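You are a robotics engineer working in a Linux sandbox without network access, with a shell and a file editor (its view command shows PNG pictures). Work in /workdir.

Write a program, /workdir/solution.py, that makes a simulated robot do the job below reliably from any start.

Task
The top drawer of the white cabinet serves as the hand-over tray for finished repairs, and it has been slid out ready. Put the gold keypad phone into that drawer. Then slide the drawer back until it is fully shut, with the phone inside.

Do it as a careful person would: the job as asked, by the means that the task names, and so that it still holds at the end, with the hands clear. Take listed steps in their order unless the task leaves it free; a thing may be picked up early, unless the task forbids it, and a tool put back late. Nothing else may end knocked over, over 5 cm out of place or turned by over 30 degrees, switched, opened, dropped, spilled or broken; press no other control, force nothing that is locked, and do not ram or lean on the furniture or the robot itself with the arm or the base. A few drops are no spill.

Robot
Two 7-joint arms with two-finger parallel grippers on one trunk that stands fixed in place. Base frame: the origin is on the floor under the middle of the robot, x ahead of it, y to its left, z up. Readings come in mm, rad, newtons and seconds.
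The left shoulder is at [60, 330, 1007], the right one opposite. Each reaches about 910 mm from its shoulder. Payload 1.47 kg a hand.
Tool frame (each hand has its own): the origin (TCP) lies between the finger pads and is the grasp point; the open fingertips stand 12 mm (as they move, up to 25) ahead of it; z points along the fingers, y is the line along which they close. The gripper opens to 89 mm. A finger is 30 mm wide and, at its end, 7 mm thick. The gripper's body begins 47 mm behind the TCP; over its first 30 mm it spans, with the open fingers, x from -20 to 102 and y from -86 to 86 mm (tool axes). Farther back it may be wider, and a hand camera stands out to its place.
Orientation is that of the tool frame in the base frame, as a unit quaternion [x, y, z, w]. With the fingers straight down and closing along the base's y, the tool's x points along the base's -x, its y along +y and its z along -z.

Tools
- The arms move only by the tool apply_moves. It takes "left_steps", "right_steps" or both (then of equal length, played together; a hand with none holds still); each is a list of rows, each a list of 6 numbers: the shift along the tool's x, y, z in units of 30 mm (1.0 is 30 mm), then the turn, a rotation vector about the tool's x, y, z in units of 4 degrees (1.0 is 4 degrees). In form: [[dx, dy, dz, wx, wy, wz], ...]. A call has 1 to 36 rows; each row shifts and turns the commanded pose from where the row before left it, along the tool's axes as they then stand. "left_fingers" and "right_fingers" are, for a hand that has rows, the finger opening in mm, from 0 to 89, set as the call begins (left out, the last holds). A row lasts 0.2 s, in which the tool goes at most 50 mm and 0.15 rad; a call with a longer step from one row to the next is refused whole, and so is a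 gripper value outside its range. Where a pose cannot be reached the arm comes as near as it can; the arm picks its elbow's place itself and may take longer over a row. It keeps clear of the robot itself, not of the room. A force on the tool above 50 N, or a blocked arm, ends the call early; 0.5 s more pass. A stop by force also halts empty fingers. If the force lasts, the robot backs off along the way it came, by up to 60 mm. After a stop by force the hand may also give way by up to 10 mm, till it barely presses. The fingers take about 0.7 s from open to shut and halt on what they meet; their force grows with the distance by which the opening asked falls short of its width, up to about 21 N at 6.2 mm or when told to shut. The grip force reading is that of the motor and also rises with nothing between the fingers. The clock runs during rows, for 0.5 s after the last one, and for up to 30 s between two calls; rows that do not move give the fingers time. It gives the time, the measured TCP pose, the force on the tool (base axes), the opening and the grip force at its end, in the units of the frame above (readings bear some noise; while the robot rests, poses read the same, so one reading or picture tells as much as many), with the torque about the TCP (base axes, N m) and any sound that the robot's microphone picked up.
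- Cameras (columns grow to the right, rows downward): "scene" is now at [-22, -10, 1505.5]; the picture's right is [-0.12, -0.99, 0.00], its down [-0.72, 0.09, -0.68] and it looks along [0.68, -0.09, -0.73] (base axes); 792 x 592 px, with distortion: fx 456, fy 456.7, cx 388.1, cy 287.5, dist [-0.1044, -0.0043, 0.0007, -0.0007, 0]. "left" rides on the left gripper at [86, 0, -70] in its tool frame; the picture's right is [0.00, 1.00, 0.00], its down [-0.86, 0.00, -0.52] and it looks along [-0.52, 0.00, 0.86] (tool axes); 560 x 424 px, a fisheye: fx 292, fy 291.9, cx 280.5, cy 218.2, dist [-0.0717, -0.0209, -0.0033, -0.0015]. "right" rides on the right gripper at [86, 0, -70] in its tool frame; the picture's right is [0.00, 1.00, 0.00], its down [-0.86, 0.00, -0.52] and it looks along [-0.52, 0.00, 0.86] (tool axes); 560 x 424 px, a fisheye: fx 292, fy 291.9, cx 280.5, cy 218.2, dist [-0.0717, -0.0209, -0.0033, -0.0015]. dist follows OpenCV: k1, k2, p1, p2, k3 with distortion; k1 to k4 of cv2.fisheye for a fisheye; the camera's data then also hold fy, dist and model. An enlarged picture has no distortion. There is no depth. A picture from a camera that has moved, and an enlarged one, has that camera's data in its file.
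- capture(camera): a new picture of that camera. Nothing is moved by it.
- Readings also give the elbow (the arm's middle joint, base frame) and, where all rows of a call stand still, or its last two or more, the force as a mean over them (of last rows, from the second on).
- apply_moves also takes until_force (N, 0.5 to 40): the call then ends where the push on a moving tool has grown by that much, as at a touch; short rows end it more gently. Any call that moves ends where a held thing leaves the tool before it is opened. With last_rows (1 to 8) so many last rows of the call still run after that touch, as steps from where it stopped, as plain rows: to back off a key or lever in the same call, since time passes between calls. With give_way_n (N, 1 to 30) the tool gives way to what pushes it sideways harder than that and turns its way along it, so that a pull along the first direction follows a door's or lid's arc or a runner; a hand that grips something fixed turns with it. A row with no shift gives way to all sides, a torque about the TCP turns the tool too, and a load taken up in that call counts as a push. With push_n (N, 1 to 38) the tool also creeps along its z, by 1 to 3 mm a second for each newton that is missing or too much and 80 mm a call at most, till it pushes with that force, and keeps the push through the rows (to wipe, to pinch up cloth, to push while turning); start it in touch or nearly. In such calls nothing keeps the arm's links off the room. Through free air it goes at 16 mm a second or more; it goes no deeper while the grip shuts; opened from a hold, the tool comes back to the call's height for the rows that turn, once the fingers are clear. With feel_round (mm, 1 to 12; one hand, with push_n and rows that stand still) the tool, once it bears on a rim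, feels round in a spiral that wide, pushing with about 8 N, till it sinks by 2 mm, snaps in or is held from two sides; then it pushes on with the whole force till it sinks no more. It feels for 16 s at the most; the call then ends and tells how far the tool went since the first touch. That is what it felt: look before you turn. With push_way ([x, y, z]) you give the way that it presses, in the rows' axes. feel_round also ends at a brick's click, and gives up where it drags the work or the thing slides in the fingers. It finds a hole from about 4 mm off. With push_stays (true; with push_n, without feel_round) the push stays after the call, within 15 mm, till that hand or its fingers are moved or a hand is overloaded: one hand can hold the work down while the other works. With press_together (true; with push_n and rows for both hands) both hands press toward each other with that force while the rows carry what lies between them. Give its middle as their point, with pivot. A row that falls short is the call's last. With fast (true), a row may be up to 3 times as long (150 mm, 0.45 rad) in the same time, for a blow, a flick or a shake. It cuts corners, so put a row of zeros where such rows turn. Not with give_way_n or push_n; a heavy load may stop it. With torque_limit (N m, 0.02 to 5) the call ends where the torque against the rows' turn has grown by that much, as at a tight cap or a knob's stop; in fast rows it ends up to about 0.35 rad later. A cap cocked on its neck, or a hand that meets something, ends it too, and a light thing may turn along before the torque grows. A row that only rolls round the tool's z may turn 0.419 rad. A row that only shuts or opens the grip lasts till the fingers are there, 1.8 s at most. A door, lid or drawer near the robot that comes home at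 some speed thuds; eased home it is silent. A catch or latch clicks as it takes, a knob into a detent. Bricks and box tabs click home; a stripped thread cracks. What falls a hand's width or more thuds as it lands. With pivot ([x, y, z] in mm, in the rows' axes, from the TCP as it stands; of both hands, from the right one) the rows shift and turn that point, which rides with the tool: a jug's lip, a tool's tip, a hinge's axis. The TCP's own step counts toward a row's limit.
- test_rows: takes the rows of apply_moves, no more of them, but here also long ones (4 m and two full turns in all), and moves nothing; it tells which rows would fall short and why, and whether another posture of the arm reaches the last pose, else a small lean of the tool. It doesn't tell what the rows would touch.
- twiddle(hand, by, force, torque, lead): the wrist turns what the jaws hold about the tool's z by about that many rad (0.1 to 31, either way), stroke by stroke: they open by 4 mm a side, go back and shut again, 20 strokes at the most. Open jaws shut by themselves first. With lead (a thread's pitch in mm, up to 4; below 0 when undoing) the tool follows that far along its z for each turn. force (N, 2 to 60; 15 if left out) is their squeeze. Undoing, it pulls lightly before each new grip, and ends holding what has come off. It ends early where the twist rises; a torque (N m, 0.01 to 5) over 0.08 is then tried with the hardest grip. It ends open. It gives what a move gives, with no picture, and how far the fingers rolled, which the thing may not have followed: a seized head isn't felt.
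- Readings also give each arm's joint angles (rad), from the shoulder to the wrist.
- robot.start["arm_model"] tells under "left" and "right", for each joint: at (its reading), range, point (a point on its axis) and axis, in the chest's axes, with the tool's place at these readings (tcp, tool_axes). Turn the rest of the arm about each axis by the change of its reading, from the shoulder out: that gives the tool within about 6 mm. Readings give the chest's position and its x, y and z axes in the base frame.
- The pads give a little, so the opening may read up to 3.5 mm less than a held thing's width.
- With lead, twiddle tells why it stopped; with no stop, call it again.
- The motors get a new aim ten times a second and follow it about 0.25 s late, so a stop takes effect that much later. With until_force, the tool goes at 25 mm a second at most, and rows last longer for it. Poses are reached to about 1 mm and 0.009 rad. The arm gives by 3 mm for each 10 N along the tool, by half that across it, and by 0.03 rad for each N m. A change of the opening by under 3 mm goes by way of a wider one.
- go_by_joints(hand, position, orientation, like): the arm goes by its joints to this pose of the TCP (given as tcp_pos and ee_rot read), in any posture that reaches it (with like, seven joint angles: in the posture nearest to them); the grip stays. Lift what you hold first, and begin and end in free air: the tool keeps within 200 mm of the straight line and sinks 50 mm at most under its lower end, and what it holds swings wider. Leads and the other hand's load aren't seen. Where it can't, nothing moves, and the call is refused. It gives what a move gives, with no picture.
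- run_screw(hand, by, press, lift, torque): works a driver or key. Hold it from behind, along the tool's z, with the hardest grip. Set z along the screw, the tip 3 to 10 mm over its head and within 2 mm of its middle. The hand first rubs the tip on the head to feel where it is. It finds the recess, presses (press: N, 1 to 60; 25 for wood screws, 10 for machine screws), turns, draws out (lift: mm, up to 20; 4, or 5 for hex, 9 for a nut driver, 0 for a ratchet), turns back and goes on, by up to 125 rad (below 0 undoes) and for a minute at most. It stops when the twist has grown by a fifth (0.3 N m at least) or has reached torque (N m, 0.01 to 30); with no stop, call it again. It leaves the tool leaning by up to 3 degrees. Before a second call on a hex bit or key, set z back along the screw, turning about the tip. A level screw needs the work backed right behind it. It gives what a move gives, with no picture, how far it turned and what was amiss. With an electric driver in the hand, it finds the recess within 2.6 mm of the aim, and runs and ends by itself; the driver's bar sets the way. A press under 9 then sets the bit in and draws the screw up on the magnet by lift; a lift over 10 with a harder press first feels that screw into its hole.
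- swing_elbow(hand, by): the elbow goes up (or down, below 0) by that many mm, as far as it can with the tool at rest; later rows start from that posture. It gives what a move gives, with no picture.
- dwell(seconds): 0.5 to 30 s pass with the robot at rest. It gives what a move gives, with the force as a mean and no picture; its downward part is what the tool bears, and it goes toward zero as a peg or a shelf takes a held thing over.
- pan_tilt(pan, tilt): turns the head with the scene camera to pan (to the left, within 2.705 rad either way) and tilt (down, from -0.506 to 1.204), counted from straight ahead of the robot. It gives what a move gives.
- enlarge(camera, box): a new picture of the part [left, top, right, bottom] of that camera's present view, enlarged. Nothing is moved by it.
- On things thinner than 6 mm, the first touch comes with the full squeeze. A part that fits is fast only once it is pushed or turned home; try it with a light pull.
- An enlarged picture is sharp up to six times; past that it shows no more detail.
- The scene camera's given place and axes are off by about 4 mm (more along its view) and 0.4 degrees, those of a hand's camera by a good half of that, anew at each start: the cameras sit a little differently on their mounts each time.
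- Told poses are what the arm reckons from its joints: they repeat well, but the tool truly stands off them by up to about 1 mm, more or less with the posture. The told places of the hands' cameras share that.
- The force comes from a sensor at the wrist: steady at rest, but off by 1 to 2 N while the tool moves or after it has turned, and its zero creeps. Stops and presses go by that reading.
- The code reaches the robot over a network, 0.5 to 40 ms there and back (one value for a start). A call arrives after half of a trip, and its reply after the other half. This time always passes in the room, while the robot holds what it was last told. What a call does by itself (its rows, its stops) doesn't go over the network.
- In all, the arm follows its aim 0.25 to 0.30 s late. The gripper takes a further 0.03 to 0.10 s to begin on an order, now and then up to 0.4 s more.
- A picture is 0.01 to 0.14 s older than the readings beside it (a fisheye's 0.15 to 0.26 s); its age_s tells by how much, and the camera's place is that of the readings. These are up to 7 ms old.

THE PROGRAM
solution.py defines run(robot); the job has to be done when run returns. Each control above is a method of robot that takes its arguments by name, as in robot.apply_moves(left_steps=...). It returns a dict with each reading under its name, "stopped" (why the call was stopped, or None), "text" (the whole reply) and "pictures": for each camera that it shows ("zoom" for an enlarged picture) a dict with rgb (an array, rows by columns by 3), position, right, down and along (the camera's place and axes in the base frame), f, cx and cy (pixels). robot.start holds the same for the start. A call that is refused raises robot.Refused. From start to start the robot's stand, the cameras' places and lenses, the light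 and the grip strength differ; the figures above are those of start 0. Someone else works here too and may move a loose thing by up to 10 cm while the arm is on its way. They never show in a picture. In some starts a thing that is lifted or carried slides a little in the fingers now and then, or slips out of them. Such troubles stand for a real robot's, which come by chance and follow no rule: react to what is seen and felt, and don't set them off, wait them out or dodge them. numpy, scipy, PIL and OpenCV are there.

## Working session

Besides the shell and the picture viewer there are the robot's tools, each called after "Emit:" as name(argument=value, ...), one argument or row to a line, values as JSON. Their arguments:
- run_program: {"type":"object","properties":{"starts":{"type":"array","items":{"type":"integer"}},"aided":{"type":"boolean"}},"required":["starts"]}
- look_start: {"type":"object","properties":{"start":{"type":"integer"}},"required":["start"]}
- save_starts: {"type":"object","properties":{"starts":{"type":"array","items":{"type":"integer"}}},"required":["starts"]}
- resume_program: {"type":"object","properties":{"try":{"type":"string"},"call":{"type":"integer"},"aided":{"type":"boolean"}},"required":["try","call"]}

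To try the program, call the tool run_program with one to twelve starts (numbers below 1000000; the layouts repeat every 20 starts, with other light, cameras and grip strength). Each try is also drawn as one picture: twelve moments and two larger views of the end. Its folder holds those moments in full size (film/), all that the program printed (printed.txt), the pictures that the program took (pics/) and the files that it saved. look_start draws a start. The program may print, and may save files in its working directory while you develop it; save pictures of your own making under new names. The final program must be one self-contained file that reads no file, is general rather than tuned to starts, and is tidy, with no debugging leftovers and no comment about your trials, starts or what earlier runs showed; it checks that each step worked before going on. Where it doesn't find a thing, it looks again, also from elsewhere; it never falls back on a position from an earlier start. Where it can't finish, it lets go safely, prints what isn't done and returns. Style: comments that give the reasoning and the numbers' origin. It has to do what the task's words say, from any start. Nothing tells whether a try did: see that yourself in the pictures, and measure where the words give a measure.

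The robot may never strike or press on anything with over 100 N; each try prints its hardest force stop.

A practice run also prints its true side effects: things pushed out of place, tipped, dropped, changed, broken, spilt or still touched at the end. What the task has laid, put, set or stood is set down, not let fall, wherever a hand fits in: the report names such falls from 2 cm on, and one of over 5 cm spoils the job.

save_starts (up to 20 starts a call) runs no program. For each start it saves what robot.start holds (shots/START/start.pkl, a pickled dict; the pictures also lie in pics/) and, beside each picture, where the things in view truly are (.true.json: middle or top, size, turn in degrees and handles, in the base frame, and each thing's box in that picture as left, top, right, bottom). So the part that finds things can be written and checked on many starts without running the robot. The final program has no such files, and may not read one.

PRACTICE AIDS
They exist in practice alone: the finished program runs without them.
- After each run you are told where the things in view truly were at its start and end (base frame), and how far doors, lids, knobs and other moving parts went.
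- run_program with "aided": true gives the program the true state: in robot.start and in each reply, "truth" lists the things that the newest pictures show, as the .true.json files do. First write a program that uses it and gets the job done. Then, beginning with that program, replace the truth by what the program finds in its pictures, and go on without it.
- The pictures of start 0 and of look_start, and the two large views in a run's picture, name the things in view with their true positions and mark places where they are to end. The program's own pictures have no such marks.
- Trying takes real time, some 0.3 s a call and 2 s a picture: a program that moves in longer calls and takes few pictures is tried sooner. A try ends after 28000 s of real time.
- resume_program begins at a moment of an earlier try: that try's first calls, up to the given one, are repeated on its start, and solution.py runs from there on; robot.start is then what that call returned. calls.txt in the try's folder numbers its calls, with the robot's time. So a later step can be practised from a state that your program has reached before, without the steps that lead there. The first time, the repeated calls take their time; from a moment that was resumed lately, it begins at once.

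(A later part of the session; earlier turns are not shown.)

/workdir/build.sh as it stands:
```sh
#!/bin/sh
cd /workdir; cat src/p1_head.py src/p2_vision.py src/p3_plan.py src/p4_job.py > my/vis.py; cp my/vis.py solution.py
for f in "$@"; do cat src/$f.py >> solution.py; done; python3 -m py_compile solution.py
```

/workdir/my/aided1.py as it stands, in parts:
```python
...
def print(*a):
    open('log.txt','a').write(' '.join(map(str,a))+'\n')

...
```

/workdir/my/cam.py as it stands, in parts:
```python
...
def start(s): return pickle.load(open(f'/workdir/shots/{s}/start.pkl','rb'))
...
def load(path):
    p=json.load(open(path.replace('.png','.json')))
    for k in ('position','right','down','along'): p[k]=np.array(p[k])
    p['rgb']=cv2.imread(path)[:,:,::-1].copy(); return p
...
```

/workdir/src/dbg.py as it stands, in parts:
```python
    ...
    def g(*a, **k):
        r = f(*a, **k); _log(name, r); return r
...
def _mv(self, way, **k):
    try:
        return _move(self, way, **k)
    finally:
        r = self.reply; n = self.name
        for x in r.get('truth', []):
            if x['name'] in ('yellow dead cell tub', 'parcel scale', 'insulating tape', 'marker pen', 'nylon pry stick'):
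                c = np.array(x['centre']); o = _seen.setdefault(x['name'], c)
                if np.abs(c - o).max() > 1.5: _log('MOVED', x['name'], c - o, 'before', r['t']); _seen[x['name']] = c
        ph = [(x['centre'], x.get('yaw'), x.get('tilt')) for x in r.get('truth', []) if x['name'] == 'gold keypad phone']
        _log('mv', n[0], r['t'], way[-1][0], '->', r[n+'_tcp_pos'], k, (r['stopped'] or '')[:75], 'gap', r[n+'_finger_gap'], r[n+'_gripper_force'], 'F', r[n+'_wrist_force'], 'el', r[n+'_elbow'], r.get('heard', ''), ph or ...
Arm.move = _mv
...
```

Emit:
run_program(
  starts=[30,31,32,33,34,35,36,37,38,39,1040,2041],
)

```text
start 30: the program ran to its end; ended at 94 s after 60 calls; force stops 0; side effects: none; picture: runs/016_start30/film.png
truly, at the start (base frame, mm): gold keypad phone middle [738.0, 60.0, 876.0], turned -90.0 degrees; top spares cabinet drawer inside top [686.0, 90.0, 728.0], turned -90.0 degrees; top spares cabinet drawer middle [622.0, 90.0, 744.0], slid to 200.0 (shut 0.0, open 445.0); parcel scale tare button middle [664.0, 225.0, 889.0], slid to -0.0 (shut 0.0, open 2.0); nylon pry stick middle [526.0, 210.0, 731.0], turned -82.0 degrees; yellow dead cell tub middle [710.0, -125.0, 900.0], turned -90.0 degrees; insulating tape middle [550.0, -70.0, 738.0], turned -90.0 degrees; parcel scale middle [750.0, 280.0, 879.0], turned -90.0 degrees; marker pen middle [600.0, 210.0, 737.0], turned -85.0 degrees
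truly, at the end (base frame, mm): gold keypad phone middle [560.0, 44.0, 734.0], turned -136.0 degrees; top spares cabinet drawer inside top [686.0, 90.0, 728.0], turned -90.0 degrees; top spares cabinet drawer middle [622.0, 90.0, 744.0], slid to 200.0 (shut 0.0, open 445.0); parcel scale tare button middle [664.0, 225.0, 889.0], slid to -0.0 (shut 0.0, open 2.0); phone hash key middle [515.0, 69.0, 740.0], slid to -0.0 (shut 0.0, open 1.0); phone zero key middle [526.0, 80.0, 740.0], slid to -0.0 (shut 0.0, open 1.0); phone nine key middle [521.0, 63.0, 740.0], slid to -0.0 (shut 0.0, open 1.0); phone eight key middle [532.0, 73.0, 740.0], slid to -0.0 (shut 0.0, open 1.0); phone star key middle [536.0, 90.0, 740.0], slid to -0.0 (shut 0.0, open 1.0); phone six key middle [528.0, 56.0, 740.0], slid to -0.0 (shut 0.0, open 1.0); phone five key middle [538.0, 66.0, 740.0], slid to -0.0 (shut 0.0, open 1.0); phone seven key middle [543.0, 83.0, 740.0], slid to -0.0 (shut 0.0, open 1.0); phone three key middle [534.0, 50.0, 740.0], slid to -0.0 (shut 0.0, open 1.0); phone four key middle [549.0, 76.0, 740.0], slid to -0.0 (shut 0.0, open 1.0); phone two key middle [545.0, 60.0, 740.0], slid to -0.0 (shut 0.0, open 1.0); phone one key middle [555.0, 70.0, 740.0], slid to -0.0 (shut 0.0, open 1.0)
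truly, parts that move: top spares cabinet drawer slides from 0 (shut) to 445 (open) mm: 200 at the start, 200 to 200 on the way, 200 at the end; parcel scale tare button slides from 0 (shut) to 2 (open) mm: -0 at the start, -0 to -0 on the way, -0 at the end; phone hash key slides from 0 (shut) to 1 (open) mm: -0 at the start, -0 to -0 on the way, -0 at the end; phone zero key slides from 0 (shut) to 1 (open) mm: -0 at the start, -0 to -0 on the way, -0 at the end; phone star key slides from 0 (shut) to 1 (open) mm: -0 at the start, -0 to -0 on the way, -0 at the end; phone nine key slides from 0 (shut) to 1 (open) mm: -0 at the start, -0 to -0 on the way, -0 at the end; phone eight key slides from 0 (shut) to 1 (open) mm: -0 at the start, -0 to -0 on the way, -0 at the end; phone seven key slides from 0 (shut) to 1 (open) mm: -0 at the start, -0 to -0 on the way, -0 at the end
Not done: the drawer is not shut (the left hand fell short of its aim).

start 31: the program ran to its end; ended at 84 s after 57 calls; force stops 0; side effects: none; picture: runs/016_start31/film.png
truly, at the start (base frame, mm): gold keypad phone middle [738.0, 10.0, 876.0], turned -90.0 degrees; top spares cabinet drawer inside top [686.0, 40.0, 728.0], turned -90.0 degrees; top spares cabinet drawer middle [622.0, 40.0, 744.0], slid to 200.0 (shut 0.0, open 445.0); parcel scale tare button middle [664.0, 175.0, 889.0], slid to -0.0 (shut 0.0, open 2.0); yellow dead cell tub middle [710.0, -175.0, 900.0], turned -90.0 degrees; insulating tape middle [550.0, -120.0, 738.0], turned -90.0 degrees; phone nine key middle [698.0, -5.0, 882.0], slid to -0.0 (shut 0.0, open 1.0); nylon pry stick middle [526.0, 160.0, 731.0], turned -82.0 degrees; phone end key middle [729.0, -5.0, 882.0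], slid to -0.0 (shut 0.0, open 1.0); marker pen middle [600.0, 160.0, 737.0], turned -85.0 degrees; phone ok key middle [729.0, 10.0, 882.0], slid to -0.0 (shut 0.0, open 1.0); parcel scale middle [750.0, 230.0, 879.0], turned -90.0 degrees; phone call key middle [729.0, 24.0, 882.0], slid to -0.0 (shut 0.0, open 1.0)
truly, at the end (base frame, mm): gold keypad phone middle [560.0, -6.0, 734.0], turned -136.0 degrees; top spares cabinet drawer inside top [686.0, 40.0, 728.0], turned -90.0 degrees; top spares cabinet drawer middle [622.0, 40.0, 744.0], slid to 200.0 (shut 0.0, open 445.0); parcel scale tare button middle [664.0, 175.0, 889.0], slid to -0.0 (shut 0.0, open 2.0); phone hash key middle [515.0, 19.0, 740.0], slid to -0.0 (shut 0.0, open 1.0); phone zero key middle [526.0, 29.0, 740.0], slid to -0.0 (shut 0.0, open 1.0); phone nine key middle [522.0, 12.0, 740.0], slid to -0.0 (shut 0.0, open 1.0); phone eight key middle [532.0, 22.0, 740.0], slid to -0.0 (shut 0.0, open 1.0); phone star key middle [536.0, 39.0, 740.0], slid to -0.0 (shut 0.0, open 1.0); phone six key middle [528.0, 6.0, 740.0], slid to -0.0 (shut 0.0, open 1.0); phone five key middle [539.0, 16.0, 740.0], slid to -0.0 (shut 0.0, open 1.0); phone seven key middle [543.0, 33.0, 740.0], slid to -0.0 (shut 0.0, open 1.0); phone three key middle [535.0, -1.0, 740.0], slid to -0.0 (shut 0.0, open 1.0); phone four key middle [549.0, 26.0, 740.0], slid to -0.0 (shut 0.0, open 1.0); phone two key middle [545.0, 9.0, 740.0], slid to -0.0 (shut 0.0, open 1.0); phone end key middle [543.0, -10.0, 740.0], slid to -0.0 (shut 0.0, open 1.0)
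truly, parts that move: top spares cabinet drawer slides from 0 (shut) to 445 (open) mm: 200 at the start, 200 to 200 on the way, 200 at the end; parcel scale tare button slides from 0 (shut) to 2 (open) mm: -0 at the start, -0 to -0 on the way, -0 at the end; phone nine key slides from 0 (shut) to 1 (open) mm: -0 at the start, -0 to -0 on the way, -0 at the end; phone end key slides from 0 (shut) to 1 (open) mm: -0 at the start, -0 to -0 on the way, -0 at the end; phone ok key slides from 0 (shut) to 1 (open) mm: -0 at the start, -0 to -0 on the way, -0 at the end; phone call key slides from 0 (shut) to 1 (open) mm: -0 at the start, -0 to -0 on the way, -0 at the end; phone zero key slides from 0 (shut) to 1 (open) mm: -0 at the start, -0 to -0 on the way, -0 at the end; phone hash key slides from 0 (shut) to 1 (open) mm: -0 at the start, -0 to -0 on the way, -0 at the end
Not done: the drawer is not shut (the left hand fell short of its aim).

start 32: the program ran to its end; ended at 91 s after 60 calls; force stops 0; side effects: none; picture: runs/016_start32/film.png
truly, at the start (base frame, mm): gold keypad phone middle [738.0, 60.0, 876.0], turned -90.0 degrees; top spares cabinet drawer inside top [686.0, 90.0, 728.0], turned -90.0 degrees; top spares cabinet drawer middle [622.0, 90.0, 744.0], slid to 200.0 (shut 0.0, open 445.0); yellow dead cell tub middle [710.0, -125.0, 900.0], turned -90.0 degrees; insulating tape middle [550.0, -70.0, 738.0], turned -90.0 degrees; parcel scale tare button middle [664.0, 225.0, 889.0], slid to -0.0 (shut 0.0, open 2.0); nylon pry stick middle [526.0, 210.0, 731.0], turned -82.0 degrees; phone end key middle [729.0, 45.0, 882.0], slid to -0.0 (shut 0.0, open 1.0); phone ok key middle [729.0, 60.0, 882.0], slid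 to -0.0 (shut 0.0, open 1.0)
truly, at the end (base frame, mm): gold keypad phone middle [560.0, 43.0, 734.0], turned -138.0 degrees; top spares cabinet drawer inside top [686.0, 90.0, 728.0], turned -90.0 degrees; top spares cabinet drawer middle [622.0, 90.0, 744.0], slid to 200.0 (shut 0.0, open 445.0); parcel scale tare button middle [664.0, 225.0, 889.0], slid to -0.0 (shut 0.0, open 2.0); phone hash key middle [517.0, 70.0, 740.0], slid to -0.0 (shut 0.0, open 1.0); phone nine key middle [523.0, 63.0, 740.0], slid to -0.0 (shut 0.0, open 1.0); phone zero key middle [527.0, 79.0, 740.0], slid to -0.0 (shut 0.0, open 1.0); phone eight key middle [534.0, 72.0, 740.0], slid to -0.0 (shut 0.0, open 1.0); phone six key middle [529.0, 56.0, 740.0], slid to -0.0 (shut 0.0, open 1.0); phone star key middle [538.0, 89.0, 740.0], slid to -0.0 (shut 0.0, open 1.0); phone five key middle [540.0, 66.0, 740.0], slid to -0.0 (shut 0.0, open 1.0); phone seven key middle [544.0, 82.0, 740.0], slid to -0.0 (shut 0.0, open 1.0); phone three key middle [535.0, 49.0, 740.0], slid to -0.0 (shut 0.0, open 1.0); phone two key middle [546.0, 59.0, 740.0], slid to -0.0 (shut 0.0, open 1.0); phone four key middle [551.0, 75.0, 740.0], slid to -0.0 (shut 0.0, open 1.0); phone end key middle [543.0, 40.0, 740.0], slid to -0.0 (shut 0.0, open 1.0)
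truly, parts that move: top spares cabinet drawer slides from 0 (shut) to 445 (open) mm: 200 at the start, 200 to 200 on the way, 200 at the end; parcel scale tare button slides from 0 (shut) to 2 (open) mm: -0 at the start, -0 to -0 on the way, -0 at the end; phone end key slides from 0 (shut) to 1 (open) mm: -0 at the start, -0 to -0 on the way, -0 at the end; phone ok key slides from 0 (shut) to 1 (open) mm: -0 at the start, -0 to -0 on the way, -0 at the end; phone zero key slides from 0 (shut) to 1 (open) mm: -0 at the start, -0 to -0 on the way, -0 at the end; phone star key slides from 0 (shut) to 1 (open) mm: -0 at the start, -0 to -0 on the way, -0 at the end; phone hash key slides from 0 (shut) to 1 (open) mm: -0 at the start, -0 to -0 on the way, -0 at the end; phone eight key slides from 0 (shut) to 1 (open) mm: -0 at the start, -0 to -0 on the way, -0 at the end
Not done: the drawer is not shut (the left hand fell short of its aim).

start 33: the program ran to its end; ended at 100 s after 62 calls; force stops 0; side effects: none; picture: runs/016_start33/film.png
truly, at the start (base frame, mm): gold keypad phone middle [738.0, -40.0, 876.0], turned -90.0 degrees; top spares cabinet drawer inside top [686.0, -10.0, 728.0], turned -90.0 degrees; top spares cabinet drawer middle [622.0, -10.0, 744.0], slid to 200.0 (shut 0.0, open 445.0); parcel scale tare button middle [664.0, 125.0, 889.0], slid to -0.0 (shut 0.0, open 2.0); nylon pry stick middle [526.0, 110.0, 731.0], turned -82.0 degrees; parcel scale middle [750.0, 180.0, 879.0], turned -90.0 degrees; marker pen middle [600.0, 110.0, 737.0], turned -85.0 degrees; insulating tape middle [550.0, -170.0, 738.0], turned -90.0 degrees; yellow dead cell tub middle [710.0, -225.0, 900.0], turned -90.0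 degrees
truly, at the end (base frame, mm): gold keypad phone middle [760.0, -42.0, 734.0], turned -41.0 degrees; top spares cabinet drawer middle [822.0, -10.0, 744.0], slid to -0.0 (shut 0.0, open 445.0); parcel scale tare button middle [664.0, 125.0, 889.0], slid to -0.0 (shut 0.0, open 2.0); phone star key middle [716.0, -69.0, 740.0], slid to -0.0 (shut 0.0, open 1.0); phone seven key middle [722.0, -62.0, 740.0], slid to -0.0 (shut 0.0, open 1.0); phone four key middle [728.0, -55.0, 740.0], slid to -0.0 (shut 0.0, open 1.0); phone zero key middle [727.0, -79.0, 740.0], slid to -0.0 (shut 0.0, open 1.0); phone one key middle [734.0, -48.0, 740.0], slid to -0.0 (shut 0.0, open 1.0); phone eight key middle [733.0, -72.0, 740.0], slid to -0.0 (shut 0.0, open 1.0); phone call key middle [743.0, -39.0, 740.0], slid to -0.0 (shut 0.0, open 1.0); phone five key middle [739.0, -65.0, 740.0], slid to -0.0 (shut 0.0, open 1.0); phone two key middle [745.0, -58.0, 740.0], slid to -0.0 (shut 0.0, open 1.0); phone hash key middle [738.0, -88.0, 740.0], slid to -0.0 (shut 0.0, open 1.0); phone nine key middle [744.0, -81.0, 740.0], slid to -0.0 (shut 0.0, open 1.0); phone ok key middle [754.0, -48.0, 740.0], slid to -0.0 (shut 0.0, open 1.0); nylon pry stick middle [726.0, 110.0, 731.0], turned -82.0 degrees
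truly, parts that move: top spares cabinet drawer slides from 0 (shut) to 445 (open) mm: 200 at the start, -0 to 200 on the way, -0 at the end; parcel scale tare button slides from 0 (shut) to 2 (open) mm: -0 at the start, -0 to -0 on the way, -0 at the end; phone zero key slides from 0 (shut) to 1 (open) mm: -0 at the start, -0 to -0 on the way, -0 at the end; phone star key slides from 0 (shut) to 1 (open) mm: -0 at the start, -0 to -0 on the way, -0 at the end; phone hash key slides from 0 (shut) to 1 (open) mm: -0 at the start, -0 to -0 on the way, -0 at the end; phone eight key slides from 0 (shut) to 1 (open) mm: -0 at the start, -0 to -0 on the way, -0 at the end; phone seven key slides from 0 (shut) to 1 (open) mm: -0 at the start, -0 to -0 on the way, -0 at the end; phone nine key slides from 0 (shut) to 1 (open) mm: -0 at the start, -0 to -0 on the way, -0 at the end
The phone lies in the top drawer, and the drawer is shut.

start 34: the program ran to its end; ended at 92 s after 60 calls; force stops 0; side effects: none; picture: runs/016_start34/film.png
truly, at the start (base frame, mm): gold keypad phone middle [738.0, 60.0, 876.0], turned -90.0 degrees; top spares cabinet drawer inside top [686.0, 90.0, 728.0], turned -90.0 degrees; top spares cabinet drawer middle [622.0, 90.0, 744.0], slid to 200.0 (shut 0.0, open 445.0); yellow dead cell tub middle [710.0, -125.0, 900.0], turned -90.0 degrees; insulating tape middle [550.0, -70.0, 738.0], turned -90.0 degrees; parcel scale tare button middle [664.0, 225.0, 889.0], slid to -0.0 (shut 0.0, open 2.0); phone end key middle [729.0, 45.0, 882.0], slid to -0.0 (shut 0.0, open 1.0); phone ok key middle [729.0, 60.0, 882.0], slid to -0.0 (shut 0.0, open 1.0); phone call key middle [729.0, 74.0, 882.0], slid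 to -0.0 (shut 0.0, open 1.0)
truly, at the end (base frame, mm): gold keypad phone middle [560.0, 47.0, 734.0], turned -136.0 degrees; top spares cabinet drawer inside top [686.0, 90.0, 728.0], turned -90.0 degrees; top spares cabinet drawer middle [622.0, 90.0, 744.0], slid to 200.0 (shut 0.0, open 445.0); parcel scale tare button middle [664.0, 225.0, 889.0], slid to -0.0 (shut 0.0, open 2.0); phone hash key middle [515.0, 72.0, 740.0], slid to -0.0 (shut 0.0, open 1.0); phone zero key middle [526.0, 82.0, 740.0], slid to -0.0 (shut 0.0, open 1.0); phone nine key middle [522.0, 65.0, 740.0], slid to -0.0 (shut 0.0, open 1.0); phone eight key middle [532.0, 75.0, 740.0], slid to -0.0 (shut 0.0, open 1.0); phone six key middle [528.0, 59.0, 740.0], slid to -0.0 (shut 0.0, open 1.0); phone star key middle [536.0, 92.0, 740.0], slid to -0.0 (shut 0.0, open 1.0); phone five key middle [539.0, 69.0, 740.0], slid to -0.0 (shut 0.0, open 1.0); phone seven key middle [543.0, 86.0, 740.0], slid to -0.0 (shut 0.0, open 1.0); phone three key middle [534.0, 52.0, 740.0], slid to -0.0 (shut 0.0, open 1.0); phone four key middle [549.0, 79.0, 740.0], slid to -0.0 (shut 0.0, open 1.0); phone two key middle [545.0, 62.0, 740.0], slid to -0.0 (shut 0.0, open 1.0); phone end key middle [543.0, 43.0, 740.0], slid to -0.0 (shut 0.0, open 1.0)
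truly, parts that move: top spares cabinet drawer slides from 0 (shut) to 445 (open) mm: 200 at the start, 200 to 200 on the way, 200 at the end; parcel scale tare button slides from 0 (shut) to 2 (open) mm: -0 at the start, -0 to -0 on the way, -0 at the end; phone end key slides from 0 (shut) to 1 (open) mm: -0 at the start, -0 to -0 on the way, -0 at the end; phone ok key slides from 0 (shut) to 1 (open) mm: -0 at the start, -0 to -0 on the way, -0 at the end; phone call key slides from 0 (shut) to 1 (open) mm: -0 at the start, -0 to -0 on the way, -0 at the end; phone zero key slides from 0 (shut) to 1 (open) mm: -0 at the start, -0 to -0 on the way, -0 at the end; phone hash key slides from 0 (shut) to 1 (open) mm: -0 at the start, -0 to -0 on the way, -0 at the end; phone star key slides from 0 (shut) to 1 (open) mm: -0 at the start, -0 to -0 on the way, -0 at the end
Not done: the drawer is not shut (the left hand fell short of its aim).

start 35: the program ran to its end; ended at 75 s after 50 calls; force stops 0; side effects: none; picture: runs/016_start35/film.png
truly, at the start (base frame, mm): gold keypad phone middle [738.0, -40.0, 876.0], turned -90.0 degrees; top spares cabinet drawer inside top [686.0, -10.0, 728.0], turned -90.0 degrees; top spares cabinet drawer middle [622.0, -10.0, 744.0], slid to 200.0 (shut 0.0, open 445.0); yellow dead cell tub middle [710.0, -225.0, 900.0], turned -90.0 degrees; insulating tape middle [550.0, -170.0, 738.0], turned -90.0 degrees; parcel scale tare button middle [664.0, 125.0, 889.0], slid to -0.0 (shut 0.0, open 2.0)
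truly, at the end (base frame, mm): gold keypad phone middle [560.0, -37.0, 734.0], turned -43.0 degrees; top spares cabinet drawer inside top [686.0, -10.0, 728.0], turned -90.0 degrees; top spares cabinet drawer middle [622.0, -10.0, 744.0], slid to 200.0 (shut 0.0, open 445.0); parcel scale tare button middle [664.0, 125.0, 889.0], slid to -0.0 (shut 0.0, open 2.0); phone star key middle [516.0, -63.0, 740.0], slid to -0.0 (shut 0.0, open 1.0); phone seven key middle [522.0, -56.0, 740.0], slid to -0.0 (shut 0.0, open 1.0); phone four key middle [528.0, -49.0, 740.0], slid to -0.0 (shut 0.0, open 1.0); phone one key middle [535.0, -43.0, 740.0], slid to -0.0 (shut 0.0, open 1.0); phone call key middle [543.0, -34.0, 740.0], slid to -0.0 (shut 0.0, open 1.0); phone zero key middle [527.0, -73.0, 740.0], slid to -0.0 (shut 0.0, open 1.0); phone eight key middle [533.0, -66.0, 740.0], slid to -0.0 (shut 0.0, open 1.0); phone five key middle [539.0, -59.0, 740.0], slid to -0.0 (shut 0.0, open 1.0); phone two key middle [545.0, -53.0, 740.0], slid to -0.0 (shut 0.0, open 1.0); phone ok key middle [554.0, -43.0, 740.0], slid to -0.0 (shut 0.0, open 1.0); phone hash key middle [537.0, -83.0, 740.0], slid to -0.0 (shut 0.0, open 1.0); phone nine key middle [544.0, -76.0, 740.0], slid to -0.0 (shut 0.0, open 1.0)
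truly, parts that move: top spares cabinet drawer slides from 0 (shut) to 445 (open) mm: 200 at the start, 200 to 200 on the way, 200 at the end; parcel scale tare button slides from 0 (shut) to 2 (open) mm: -0 at the start, -0 to -0 on the way, -0 at the end; phone hash key slides from 0 (shut) to 1 (open) mm: -0 at the start, -0 to -0 on the way, -0 at the end; phone zero key slides from 0 (shut) to 1 (open) mm: -0 at the start, -0 to -0 on the way, -0 at the end; phone star key slides from 0 (shut) to 1 (open) mm: -0 at the start, -0 to -0 on the way, -0 at the end; phone nine key slides from 0 (shut) to 1 (open) mm: -0 at the start, -0 to -0 on the way, -0 at the end; phone eight key slides from 0 (shut) to 1 (open) mm: -0 at the start, -0 to -0 on the way, -0 at the end; phone seven key slides from 0 (shut) to 1 (open) mm: -0 at the start, -0 to -0 on the way, -0 at the end
Not done: the phone is not in the drawer, and the drawer is not shut (it found no way there; nothing moved).

start 36: the program ran to its end; ended at 91 s after 60 calls; force stops 0; side effects: none; picture: runs/016_start36/film.png
truly, at the start (base frame, mm): gold keypad phone middle [738.0, 60.0, 876.0], turned -90.0 degrees; top spares cabinet drawer inside top [686.0, 90.0, 728.0], turned -90.0 degrees; top spares cabinet drawer middle [622.0, 90.0, 744.0], slid to 200.0 (shut 0.0, open 445.0); insulating tape middle [550.0, -70.0, 738.0], turned -90.0 degrees; yellow dead cell tub middle [710.0, -125.0, 900.0], turned -90.0 degrees; phone hash key middle [689.0, 45.0, 882.0], slid to -0.0 (shut 0.0, open 1.0); phone zero key middle [689.0, 60.0, 882.0], slid to -0.0 (shut 0.0, open 1.0); phone star key middle [689.0, 74.0, 882.0], slid to -0.0 (shut 0.0, open 1.0); parcel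 scale tare button middle [664.0, 225.0, 889.0], slid to -0.0 (shut 0.0, open 2.0); phone end key middle [729.0, 45.0, 882.0], slid to -0.0 (shut 0.0, open 1.0); phone ok key middle [729.0, 60.0, 882.0], slid to -0.0 (shut 0.0, open 1.0); phone call key middle [729.0, 74.0, 882.0], slid to -0.0 (shut 0.0, open 1.0)
truly, at the end (base frame, mm): gold keypad phone middle [562.0, 41.0, 734.0], turned -139.0 degrees; top spares cabinet drawer inside top [686.0, 90.0, 728.0], turned -90.0 degrees; top spares cabinet drawer middle [622.0, 90.0, 744.0], slid to 200.0 (shut 0.0, open 445.0); parcel scale tare button middle [664.0, 225.0, 889.0], slid to -0.0 (shut 0.0, open 2.0); phone hash key middle [518.0, 69.0, 740.0], slid to -0.0 (shut 0.0, open 1.0); phone nine key middle [524.0, 62.0, 740.0], slid to -0.0 (shut 0.0, open 1.0); phone zero key middle [529.0, 78.0, 740.0], slid to -0.0 (shut 0.0, open 1.0); phone eight key middle [535.0, 71.0, 740.0], slid to -0.0 (shut 0.0, open 1.0); phone six key middle [530.0, 55.0, 740.0], slid to -0.0 (shut 0.0, open 1.0); phone star key middle [540.0, 88.0, 740.0], slid to -0.0 (shut 0.0, open 1.0); phone five key middle [541.0, 64.0, 740.0], slid to -0.0 (shut 0.0, open 1.0); phone seven key middle [546.0, 81.0, 740.0], slid to -0.0 (shut 0.0, open 1.0); phone three key middle [536.0, 48.0, 740.0], slid to -0.0 (shut 0.0, open 1.0); phone two key middle [547.0, 57.0, 740.0], slid to -0.0 (shut 0.0, open 1.0); phone four key middle [552.0, 74.0, 740.0], slid to -0.0 (shut 0.0, open 1.0); phone end key middle [545.0, 38.0, 740.0], slid to -0.0 (shut 0.0, open 1.0)
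truly, parts that move: top spares cabinet drawer slides from 0 (shut) to 445 (open) mm: 200 at the start, 200 to 200 on the way, 200 at the end; phone hash key slides from 0 (shut) to 1 (open) mm: -0 at the start, -0 to -0 on the way, -0 at the end; phone zero key slides from 0 (shut) to 1 (open) mm: -0 at the start, -0 to -0 on the way, -0 at the end; phone star key slides from 0 (shut) to 1 (open) mm: -0 at the start, -0 to -0 on the way, -0 at the end; parcel scale tare button slides from 0 (shut) to 2 (open) mm: -0 at the start, -0 to -0 on the way, -0 at the end; phone end key slides from 0 (shut) to 1 (open) mm: -0 at the start, -0 to -0 on the way, -0 at the end; phone ok key slides from 0 (shut) to 1 (open) mm: -0 at the start, -0 to -0 on the way, -0 at the end; phone call key slides from 0 (shut) to 1 (open) mm: -0 at the start, -0 to -0 on the way, -0 at the end
Not done: the drawer is not shut (the left hand fell short of its aim).

start 37: the program ran to its end; ended at 84 s after 57 calls; force stops 0; side effects: none; picture: runs/016_start37/film.png
truly, at the start (base frame, mm): gold keypad phone middle [738.0, 10.0, 876.0], turned -90.0 degrees; top spares cabinet drawer inside top [686.0, 40.0, 728.0], turned -90.0 degrees; top spares cabinet drawer middle [622.0, 40.0, 744.0], slid to 200.0 (shut 0.0, open 445.0); parcel scale tare button middle [664.0, 175.0, 889.0], slid to -0.0 (shut 0.0, open 2.0); yellow dead cell tub middle [710.0, -175.0, 900.0], turned -90.0 degrees; insulating tape middle [550.0, -120.0, 738.0], turned -90.0 degrees; phone end key middle [729.0, -5.0, 882.0], slid to -0.0 (shut 0.0, open 1.0)
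truly, at the end (base frame, mm): gold keypad phone middle [562.0, -6.0, 734.0], turned -139.0 degrees; top spares cabinet drawer inside top [686.0, 40.0, 728.0], turned -90.0 degrees; top spares cabinet drawer middle [622.0, 40.0, 744.0], slid to 200.0 (shut 0.0, open 445.0); parcel scale tare button middle [664.0, 175.0, 889.0], slid to -0.0 (shut 0.0, open 2.0); phone hash key middle [518.0, 21.0, 740.0], slid to -0.0 (shut 0.0, open 1.0); phone nine key middle [524.0, 15.0, 740.0], slid to -0.0 (shut 0.0, open 1.0); phone zero key middle [529.0, 31.0, 740.0], slid to -0.0 (shut 0.0, open 1.0); phone eight key middle [535.0, 24.0, 740.0], slid to -0.0 (shut 0.0, open 1.0); phone six key middle [531.0, 8.0, 740.0], slid to -0.0 (shut 0.0, open 1.0); phone star key middle [540.0, 41.0, 740.0], slid to -0.0 (shut 0.0, open 1.0); phone five key middle [542.0, 17.0, 740.0], slid to -0.0 (shut 0.0, open 1.0); phone three key middle [537.0, 1.0, 740.0], slid to -0.0 (shut 0.0, open 1.0); phone seven key middle [546.0, 34.0, 740.0], slid to -0.0 (shut 0.0, open 1.0); phone two key middle [548.0, 10.0, 740.0], slid to -0.0 (shut 0.0, open 1.0); phone four key middle [552.0, 27.0, 740.0], slid to -0.0 (shut 0.0, open 1.0); phone end key middle [545.0, -9.0, 740.0], slid to -0.0 (shut 0.0, open 1.0)
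truly, parts that move: top spares cabinet drawer slides from 0 (shut) to 445 (open) mm: 200 at the start, 200 to 200 on the way, 200 at the end; parcel scale tare button slides from 0 (shut) to 2 (open) mm: -0 at the start, -0 to -0 on the way, -0 at the end; phone end key slides from 0 (shut) to 1 (open) mm: -0 at the start, -0 to -0 on the way, -0 at the end; phone zero key slides from 0 (shut) to 1 (open) mm: -0 at the start, -0 to -0 on the way, -0 at the end; phone hash key slides from 0 (shut) to 1 (open) mm: -0 at the start, -0 to -0 on the way, -0 at the end; phone star key slides from 0 (shut) to 1 (open) mm: -0 at the start, -0 to -0 on the way, -0 at the end; phone eight key slides from 0 (shut) to 1 (open) mm: -0 at the start, -0 to -0 on the way, -0 at the end; phone nine key slides from 0 (shut) to 1 (open) mm: -0 at the start, -0 to -0 on the way, -0 at the end
Not done: the drawer is not shut (the left hand fell short of its aim).

start 38: the program ran to its end; ended at 102 s after 63 calls; force stops 0; side effects: none; picture: runs/016_start38/film.png
truly, at the start (base frame, mm): gold keypad phone middle [738.0, 10.0, 876.0], turned -90.0 degrees; top spares cabinet drawer inside top [686.0, 40.0, 728.0], turned -90.0 degrees; top spares cabinet drawer middle [622.0, 40.0, 744.0], slid to 200.0 (shut 0.0, open 445.0); insulating tape middle [550.0, -120.0, 738.0], turned -90.0 degrees; yellow dead cell tub middle [710.0, -175.0, 900.0], turned -90.0 degrees; parcel scale tare button middle [664.0, 175.0, 889.0], slid to -0.0 (shut 0.0, open 2.0); phone end key middle [729.0, -5.0, 882.0], slid to -0.0 (shut 0.0, open 1.0); phone ok key middle [729.0, 10.0, 882.0], slid to -0.0 (shut 0.0, open 1.0); nylon pry stick middle [526.0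, 160.0, 731.0], turned -82.0 degrees; phone call key middle [729.0, 25.0, 882.0], slid to -0.0 (shut 0.0, open 1.0)
truly, at the end (base frame, mm): gold keypad phone middle [761.0, -4.0, 734.0], turned -138.0 degrees; top spares cabinet drawer middle [822.0, 40.0, 744.0], slid to -0.0 (shut 0.0, open 445.0); parcel scale tare button middle [664.0, 175.0, 889.0], slid to -0.0 (shut 0.0, open 2.0); phone hash key middle [717.0, 23.0, 740.0], slid to -0.0 (shut 0.0, open 1.0); phone nine key middle [724.0, 16.0, 740.0], slid to -0.0 (shut 0.0, open 1.0); phone zero key middle [728.0, 33.0, 740.0], slid to -0.0 (shut 0.0, open 1.0); phone six key middle [730.0, 9.0, 740.0], slid to -0.0 (shut 0.0, open 1.0); phone eight key middle [734.0, 26.0, 740.0], slid to -0.0 (shut 0.0, open 1.0); phone three key middle [736.0, 2.0, 740.0], slid to -0.0 (shut 0.0, open 1.0); phone star key middle [739.0, 42.0, 740.0], slid to -0.0 (shut 0.0, open 1.0); phone five key middle [741.0, 19.0, 740.0], slid to -0.0 (shut 0.0, open 1.0); phone seven key middle [745.0, 35.0, 740.0], slid to -0.0 (shut 0.0, open 1.0); phone two key middle [747.0, 12.0, 740.0], slid to -0.0 (shut 0.0, open 1.0); phone end key middle [744.0, -7.0, 740.0], slid to -0.0 (shut 0.0, open 1.0); phone four key middle [751.0, 29.0, 740.0], slid to -0.0 (shut 0.0, open 1.0); nylon pry stick middle [726.0, 160.0, 731.0], turned -82.0 degrees
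truly, parts that move: top spares cabinet drawer slides from 0 (shut) to 445 (open) mm: 200 at the start, -0 to 200 on the way, -0 at the end; parcel scale tare button slides from 0 (shut) to 2 (open) mm: -0 at the start, -0 to -0 on the way, -0 at the end; phone end key slides from 0 (shut) to 1 (open) mm: -0 at the start, -0 to -0 on the way, -0 at the end; phone ok key slides from 0 (shut) to 1 (open) mm: -0 at the start, -0 to -0 on the way, -0 at the end; phone call key slides from 0 (shut) to 1 (open) mm: -0 at the start, -0 to -0 on the way, -0 at the end; phone zero key slides from 0 (shut) to 1 (open) mm: -0 at the start, -0 to -0 on the way, -0 at the end; phone hash key slides from 0 (shut) to 1 (open) mm: -0 at the start, -0 to -0 on the way, -0 at the end; phone star key slides from 0 (shut) to 1 (open) mm: -0 at the start, -0 to -0 on the way, -0 at the end
The phone lies in the top drawer, and the drawer is shut.

start 39: the program ran to its end; ended at 102 s after 62 calls; force stops 0; side effects: none; picture: runs/016_start39/film.png
truly, at the start (base frame, mm): gold keypad phone middle [738.0, 10.0, 876.0], turned -90.0 degrees; top spares cabinet drawer inside top [686.0, 40.0, 728.0], turned -90.0 degrees; top spares cabinet drawer middle [622.0, 40.0, 744.0], slid to 200.0 (shut 0.0, open 445.0); parcel scale tare button middle [664.0, 175.0, 889.0], slid to -0.0 (shut 0.0, open 2.0); nylon pry stick middle [526.0, 160.0, 731.0], turned -82.0 degrees; yellow dead cell tub middle [710.0, -175.0, 900.0], turned -90.0 degrees
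truly, at the end (base frame, mm): gold keypad phone middle [762.0, -3.0, 734.0], turned -138.0 degrees; top spares cabinet drawer middle [822.0, 40.0, 744.0], slid to -0.0 (shut 0.0, open 445.0); parcel scale tare button middle [664.0, 175.0, 889.0], slid to -0.0 (shut 0.0, open 2.0); phone hash key middle [718.0, 24.0, 740.0], slid to -0.0 (shut 0.0, open 1.0); phone nine key middle [724.0, 17.0, 740.0], slid to -0.0 (shut 0.0, open 1.0); phone zero key middle [729.0, 34.0, 740.0], slid to -0.0 (shut 0.0, open 1.0); phone six key middle [731.0, 10.0, 740.0], slid to -0.0 (shut 0.0, open 1.0); phone eight key middle [735.0, 27.0, 740.0], slid to -0.0 (shut 0.0, open 1.0); phone three key middle [737.0, 4.0, 740.0], slid to -0.0 (shut 0.0, open 1.0); phone star key middle [740.0, 44.0, 740.0], slid to -0.0 (shut 0.0, open 1.0); phone five key middle [741.0, 20.0, 740.0], slid to -0.0 (shut 0.0, open 1.0); phone seven key middle [746.0, 37.0, 740.0], slid to -0.0 (shut 0.0, open 1.0); phone two key middle [748.0, 13.0, 740.0], slid to -0.0 (shut 0.0, open 1.0); phone end key middle [745.0, -6.0, 740.0], slid to -0.0 (shut 0.0, open 1.0); phone four key middle [752.0, 30.0, 740.0], slid to -0.0 (shut 0.0, open 1.0); nylon pry stick middle [726.0, 160.0, 731.0], turned -82.0 degrees
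truly, parts that move: top spares cabinet drawer slides from 0 (shut) to 445 (open) mm: 200 at the start, -0 to 200 on the way, -0 at the end; parcel scale tare button slides from 0 (shut) to 2 (open) mm: -0 at the start, -0 to -0 on the way, -0 at the end; phone zero key slides from 0 (shut) to 1 (open) mm: -0 at the start, -0 to -0 on the way, -0 at the end; phone hash key slides from 0 (shut) to 1 (open) mm: -0 at the start, -0 to -0 on the way, -0 at the end; phone star key slides from 0 (shut) to 1 (open) mm: -0 at the start, -0 to -0 on the way, -0 at the end; phone eight key slides from 0 (shut) to 1 (open) mm: -0 at the start, -0 to -0 on the way, -0 at the end; phone nine key slides from 0 (shut) to 1 (open) mm: -0 at the start, -0 to -0 on the way, -0 at the end; phone seven key slides from 0 (shut) to 1 (open) mm: -0 at the start, -0 to -0 on the way, -0 at the end
The phone lies in the top drawer, and the drawer is shut.

start 1040: the program ran to its end; ended at 98 s after 62 calls; force stops 0; side effects: none; picture: runs/016_start1040/film.png
truly, at the start (base frame, mm): gold keypad phone middle [788.0, 10.0, 876.0], turned -90.0 degrees; top spares cabinet drawer inside top [736.0, 40.0, 728.0], turned -90.0 degrees; top spares cabinet drawer middle [672.0, 40.0, 744.0], slid to 200.0 (shut 0.0, open 445.0); insulating tape middle [600.0, -120.0, 738.0], turned -90.0 degrees; yellow dead cell tub middle [760.0, -175.0, 900.0], turned -90.0 degrees
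truly, at the end (base frame, mm): gold keypad phone middle [810.0, -6.0, 734.0], turned -139.0 degrees; top spares cabinet drawer middle [872.0, 40.0, 744.0], slid to -0.0 (shut 0.0, open 445.0); phone hash key middle [767.0, 22.0, 740.0], slid to -0.0 (shut 0.0, open 1.0); parcel scale tare button middle [714.0, 175.0, 889.0], slid to -0.0 (shut 0.0, open 2.0); phone nine key middle [773.0, 15.0, 740.0], slid to -0.0 (shut 0.0, open 1.0); phone zero key middle [778.0, 31.0, 740.0], slid to -0.0 (shut 0.0, open 1.0); phone six key middle [779.0, 8.0, 740.0], slid to -0.0 (shut 0.0, open 1.0); phone eight key middle [784.0, 24.0, 740.0], slid to -0.0 (shut 0.0, open 1.0); phone three key middle [785.0, 1.0, 740.0], slid to -0.0 (shut 0.0, open 1.0); phone star key middle [789.0, 41.0, 740.0], slid to -0.0 (shut 0.0, open 1.0); phone five key middle [790.0, 17.0, 740.0], slid to -0.0 (shut 0.0, open 1.0); phone seven key middle [795.0, 34.0, 740.0], slid to -0.0 (shut 0.0, open 1.0); phone end key middle [793.0, -8.0, 740.0], slid to -0.0 (shut 0.0, open 1.0); phone two key middle [796.0, 11.0, 740.0], slid to -0.0 (shut 0.0, open 1.0); phone four key middle [801.0, 27.0, 740.0], slid to -0.0 (shut 0.0, open 1.0); nylon pry stick middle [776.0, 160.0, 731.0], turned -82.0 degrees
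truly, parts that move: top spares cabinet drawer slides from 0 (shut) to 445 (open) mm: 200 at the start, -0 to 200 on the way, -0 at the end; phone zero key slides from 0 (shut) to 1 (open) mm: -0 at the start, -0 to -0 on the way, -0 at the end; phone star key slides from 0 (shut) to 1 (open) mm: -0 at the start, -0 to -0 on the way, -0 at the end; phone hash key slides from 0 (shut) to 1 (open) mm: -0 at the start, -0 to -0 on the way, -0 at the end; phone eight key slides from 0 (shut) to 1 (open) mm: -0 at the start, -0 to -0 on the way, -0 at the end; phone seven key slides from 0 (shut) to 1 (open) mm: -0 at the start, -0 to -0 on the way, -0 at the end; phone nine key slides from 0 (shut) to 1 (open) mm: -0 at the start, -0 to -0 on the way, -0 at the end; phone five key slides from 0 (shut) to 1 (open) mm: -0 at the start, -0 to -0 on the way, -0 at the end
The phone lies in the top drawer, and the drawer is shut.

start 2041: the program ran to its end; ended at 87 s after 59 calls; force stops 0; side effects: none; picture: runs/016_start2041/film.png
truly, at the start (base frame, mm): gold keypad phone middle [738.0, 60.0, 876.0], turned -90.0 degrees; top spares cabinet drawer inside top [686.0, 90.0, 728.0], turned -90.0 degrees; top spares cabinet drawer middle [622.0, 90.0, 744.0], slid to 200.0 (shut 0.0, open 445.0); yellow dead cell tub middle [710.0, -125.0, 900.0], turned -90.0 degrees; insulating tape middle [550.0, -70.0, 738.0], turned -90.0 degrees; phone end key middle [729.0, 45.0, 882.0], slid to -0.0 (shut 0.0, open 1.0); phone ok key middle [729.0, 60.0, 882.0], slid to -0.0 (shut 0.0, open 1.0); phone call key middle [729.0, 74.0, 882.0], slid to -0.0 (shut 0.0, open 1.0); parcel scale tare button middle [664.0, 225.0, 889.0], slid to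 -0.0 (shut 0.0, open 2.0); nylon pry stick middle [526.0, 210.0, 731.0], turned -82.0 degrees
truly, at the end (base frame, mm): gold keypad phone middle [560.0, 44.0, 734.0], turned -139.0 degrees; top spares cabinet drawer inside top [686.0, 90.0, 728.0], turned -90.0 degrees; top spares cabinet drawer middle [622.0, 90.0, 744.0], slid to 200.0 (shut 0.0, open 445.0); phone hash key middle [517.0, 71.0, 740.0], slid to -0.0 (shut 0.0, open 1.0); phone nine key middle [523.0, 64.0, 740.0], slid to -0.0 (shut 0.0, open 1.0); phone zero key middle [528.0, 81.0, 740.0], slid to -0.0 (shut 0.0, open 1.0); phone six key middle [529.0, 57.0, 740.0], slid to -0.0 (shut 0.0, open 1.0); phone eight key middle [534.0, 74.0, 740.0], slid to -0.0 (shut 0.0, open 1.0); phone star key middle [539.0, 91.0, 740.0], slid to -0.0 (shut 0.0, open 1.0); phone three key middle [535.0, 51.0, 740.0], slid to -0.0 (shut 0.0, open 1.0); phone five key middle [540.0, 67.0, 740.0], slid to -0.0 (shut 0.0, open 1.0); phone seven key middle [545.0, 84.0, 740.0], slid to -0.0 (shut 0.0, open 1.0); phone two key middle [546.0, 60.0, 740.0], slid to -0.0 (shut 0.0, open 1.0); phone end key middle [544.0, 41.0, 740.0], slid to -0.0 (shut 0.0, open 1.0); phone four key middle [551.0, 77.0, 740.0], slid to -0.0 (shut 0.0, open 1.0); phone one key middle [557.0, 70.0, 740.0], slid to -0.0 (shut 0.0, open 1.0)
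truly, parts that move: top spares cabinet drawer slides from 0 (shut) to 445 (open) mm: 200 at the start, 200 to 200 on the way, 200 at the end; phone end key slides from 0 (shut) to 1 (open) mm: -0 at the start, -0 to -0 on the way, -0 at the end; phone ok key slides from 0 (shut) to 1 (open) mm: -0 at the start, -0 to -0 on the way, -0 at the end; phone call key slides from 0 (shut) to 1 (open) mm: -0 at the start, -0 to -0 on the way, -0 at the end; parcel scale tare button slides from 0 (shut) to 2 (open) mm: -0 at the start, -0 to -0 on the way, -0 at the end; phone zero key slides from 0 (shut) to 1 (open) mm: -0 at the start, -0 to -0 on the way, -0 at the end; phone hash key slides from 0 (shut) to 1 (open) mm: -0 at the start, -0 to -0 on the way, -0 at the end; phone star key slides from 0 (shut) to 1 (open) mm: -0 at the start, -0 to -0 on the way, -0 at the end
Not done: the drawer is not shut (the left hand fell short of its aim).
The hand could not be taken clear (stopped in row 5 (left hand): the arm was blocked (arm near the robot's body); the commanded pose is now the measured one).
```

```bash
cd /workdir && for s in 30 31 33 35 38 2041; do echo "== $s: $(tail -n +44 runs/016_start$s/calls.txt | sed 's/apply_moves/mv/; s/ s / /' | tr '\n' ';')"; done; python3 - <<'EOF'
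import pickle,glob,numpy as np
s=pickle.load(open(sorted(glob.glob('/workdir/shots/*/start.pkl'))[0],'rb'))
for n in ('left','right'): print(n, s['arm_model'][n]['range'])
EOF
```

```text
== 30: 44 62.0 mv;45 67.8 mv;46 69.2 mv;47 71.4 mv;48 74.8 go_by_joints;49 74.8 test_rows;50 76.5 mv;51 77.6 dwell;52 77.6 capture;53 77.9 test_rows;54 81.3 mv;55 84.8 mv;56 87.0 mv;57 87.7 mv;58 88.5 mv;59 91.5 mv;60 93.6 mv;
== 31: 44 63.0 mv;45 67.9 mv;46 69.3 mv;47 71.5 mv;48 73.7 go_by_joints;49 73.7 test_rows;50 74.7 mv;51 75.7 dwell;52 75.7 capture;53 76.0 test_rows;54 78.6 mv;55 79.8 mv;56 81.6 mv;57 83.5 mv;
== 33: 44 60.1 mv;45 65.1 mv;46 66.5 mv;47 68.6 mv;48 70.9 go_by_joints;49 70.9 test_rows;50 72.2 mv;51 73.2 dwell;52 73.3 capture;53 73.6 test_rows;54 76.8 mv;55 79.9 mv;56 87.6 mv;57 89.6 mv;58 92.3 mv;59 93.9 mv;60 95.2 mv;61 97.9 mv;62 99.5 mv;
== 35: 44 62.7 mv;45 67.7 mv;46 69.0 mv;47 71.2 mv;48 72.0 mv;49 74.7 go_by_joints;
== 38: 44 60.9 mv;45 61.8 mv;46 66.7 mv;47 68.8 mv;48 71.0 mv;49 74.0 go_by_joints;50 74.0 test_rows;51 75.2 mv;52 76.2 dwell;53 76.2 capture;54 76.5 test_rows;55 79.0 mv;56 82.2 mv;57 89.9 mv;58 91.8 mv;59 94.6 mv;60 96.2 mv;61 97.5 mv;62 100.1 mv;63 101.6 mv;
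== 2041: 44 62.0 mv;45 66.9 mv;46 68.3 mv;47 70.5 mv;48 73.7 go_by_joints;49 73.7 test_rows;50 74.7 mv;51 75.7 dwell;52 75.7 capture;53 75.9 test_rows;54 78.6 mv;55 81.8 mv;56 83.8 mv;57 84.5 mv;58 85.3 mv;59 87.1 mv;
left [[-3.05433, 3.05433], [-2.02458, 2.05949], [-3.05433, 3.05433], [-0.05236, 3.15905], [-3.05433, 3.05433], [-1.65806, 3.10669], [-3.05433, 3.05433]]
right [[-3.05433, 3.05433], [-2.02458, 2.05949], [-3.05433, 3.05433], [-0.05236, 3.15905], [-3.05433, 3.05433], [-1.65806, 3.10669], [-3.05433, 3.05433]]
```

View /workdir/runs/016_start30/film.png

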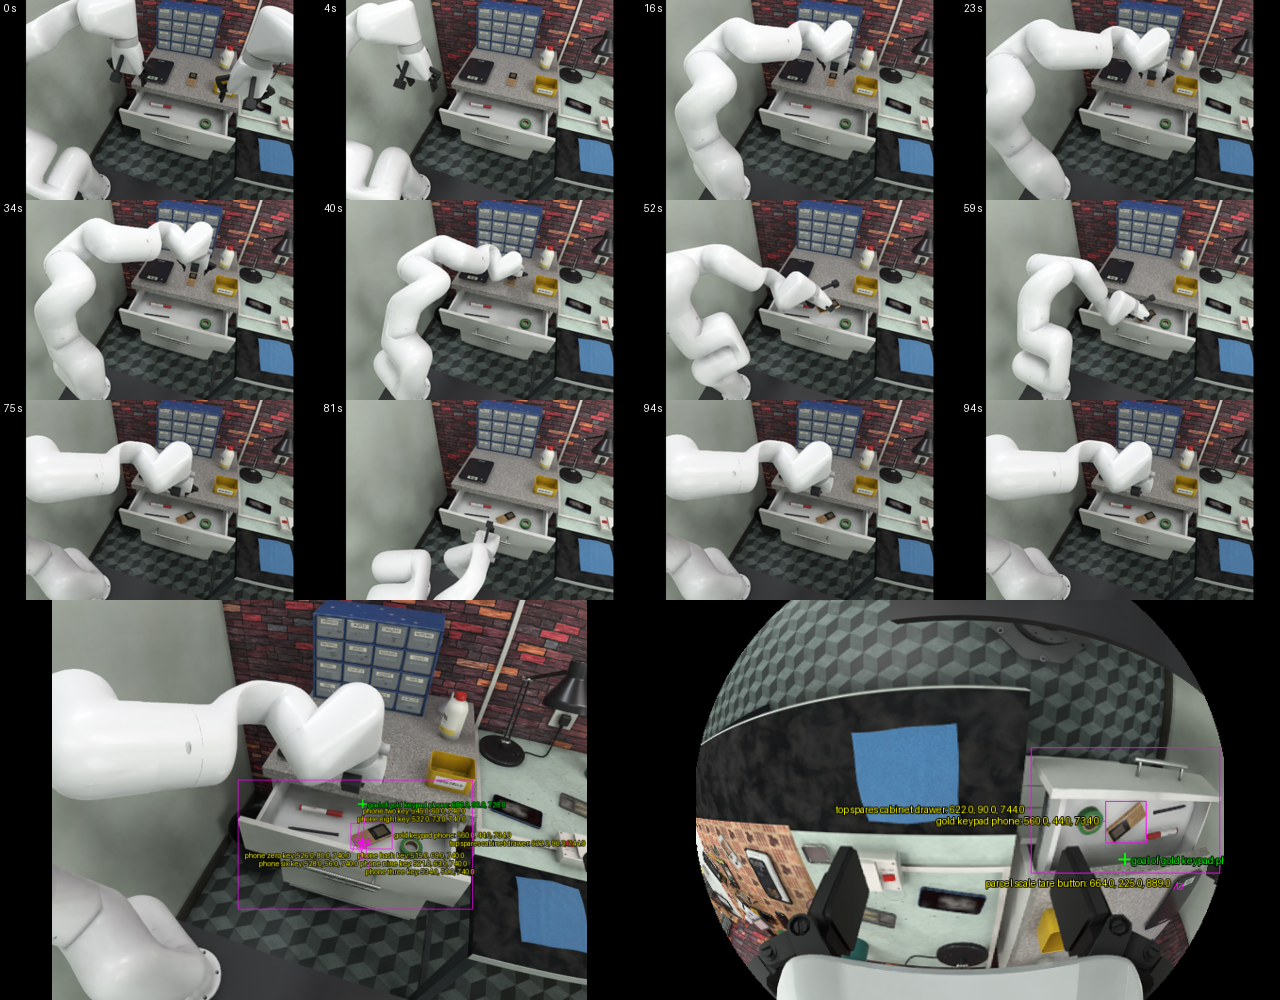

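```bash
cd /workdir && sed -i "s/'el', r\[n+'_elbow'\],/'el', r[n+'_elbow'], 'J', r[n+'_joint angles'], ('SHORT ' + r['text'][:400].replace(chr(10), ' ')) if 'short' in r['text'] else '',/" src/dbg.py && ./build.sh dbg && cat > my/jl.py <<'EOF'
import sys,re,numpy as np
for l in open(sys.argv[1]):
    if l.startswith('mv'):
        t=l.split()[2]; g=lambda k:np.array(eval(re.search(k+r' (\[[^\]]*\])',l).group(1)))
        print(t, g('->').round().astype(int), 'el', g('el').round().astype(int), np.degrees(g('J')).round().astype(int), l[l.find('SHORT'):][:220] if 'SHORT' in l else '')
    elif l.startswith('REST'):
        a=re.findall(r'\[[^\]]*\]',l); print('REST', l.split()[1], a[1], np.degrees(eval(a[2])).round().astype(int))
    elif l.startswith('CANNOT'): print(l[:200].strip())
EOF
```

```text
(no output)
```

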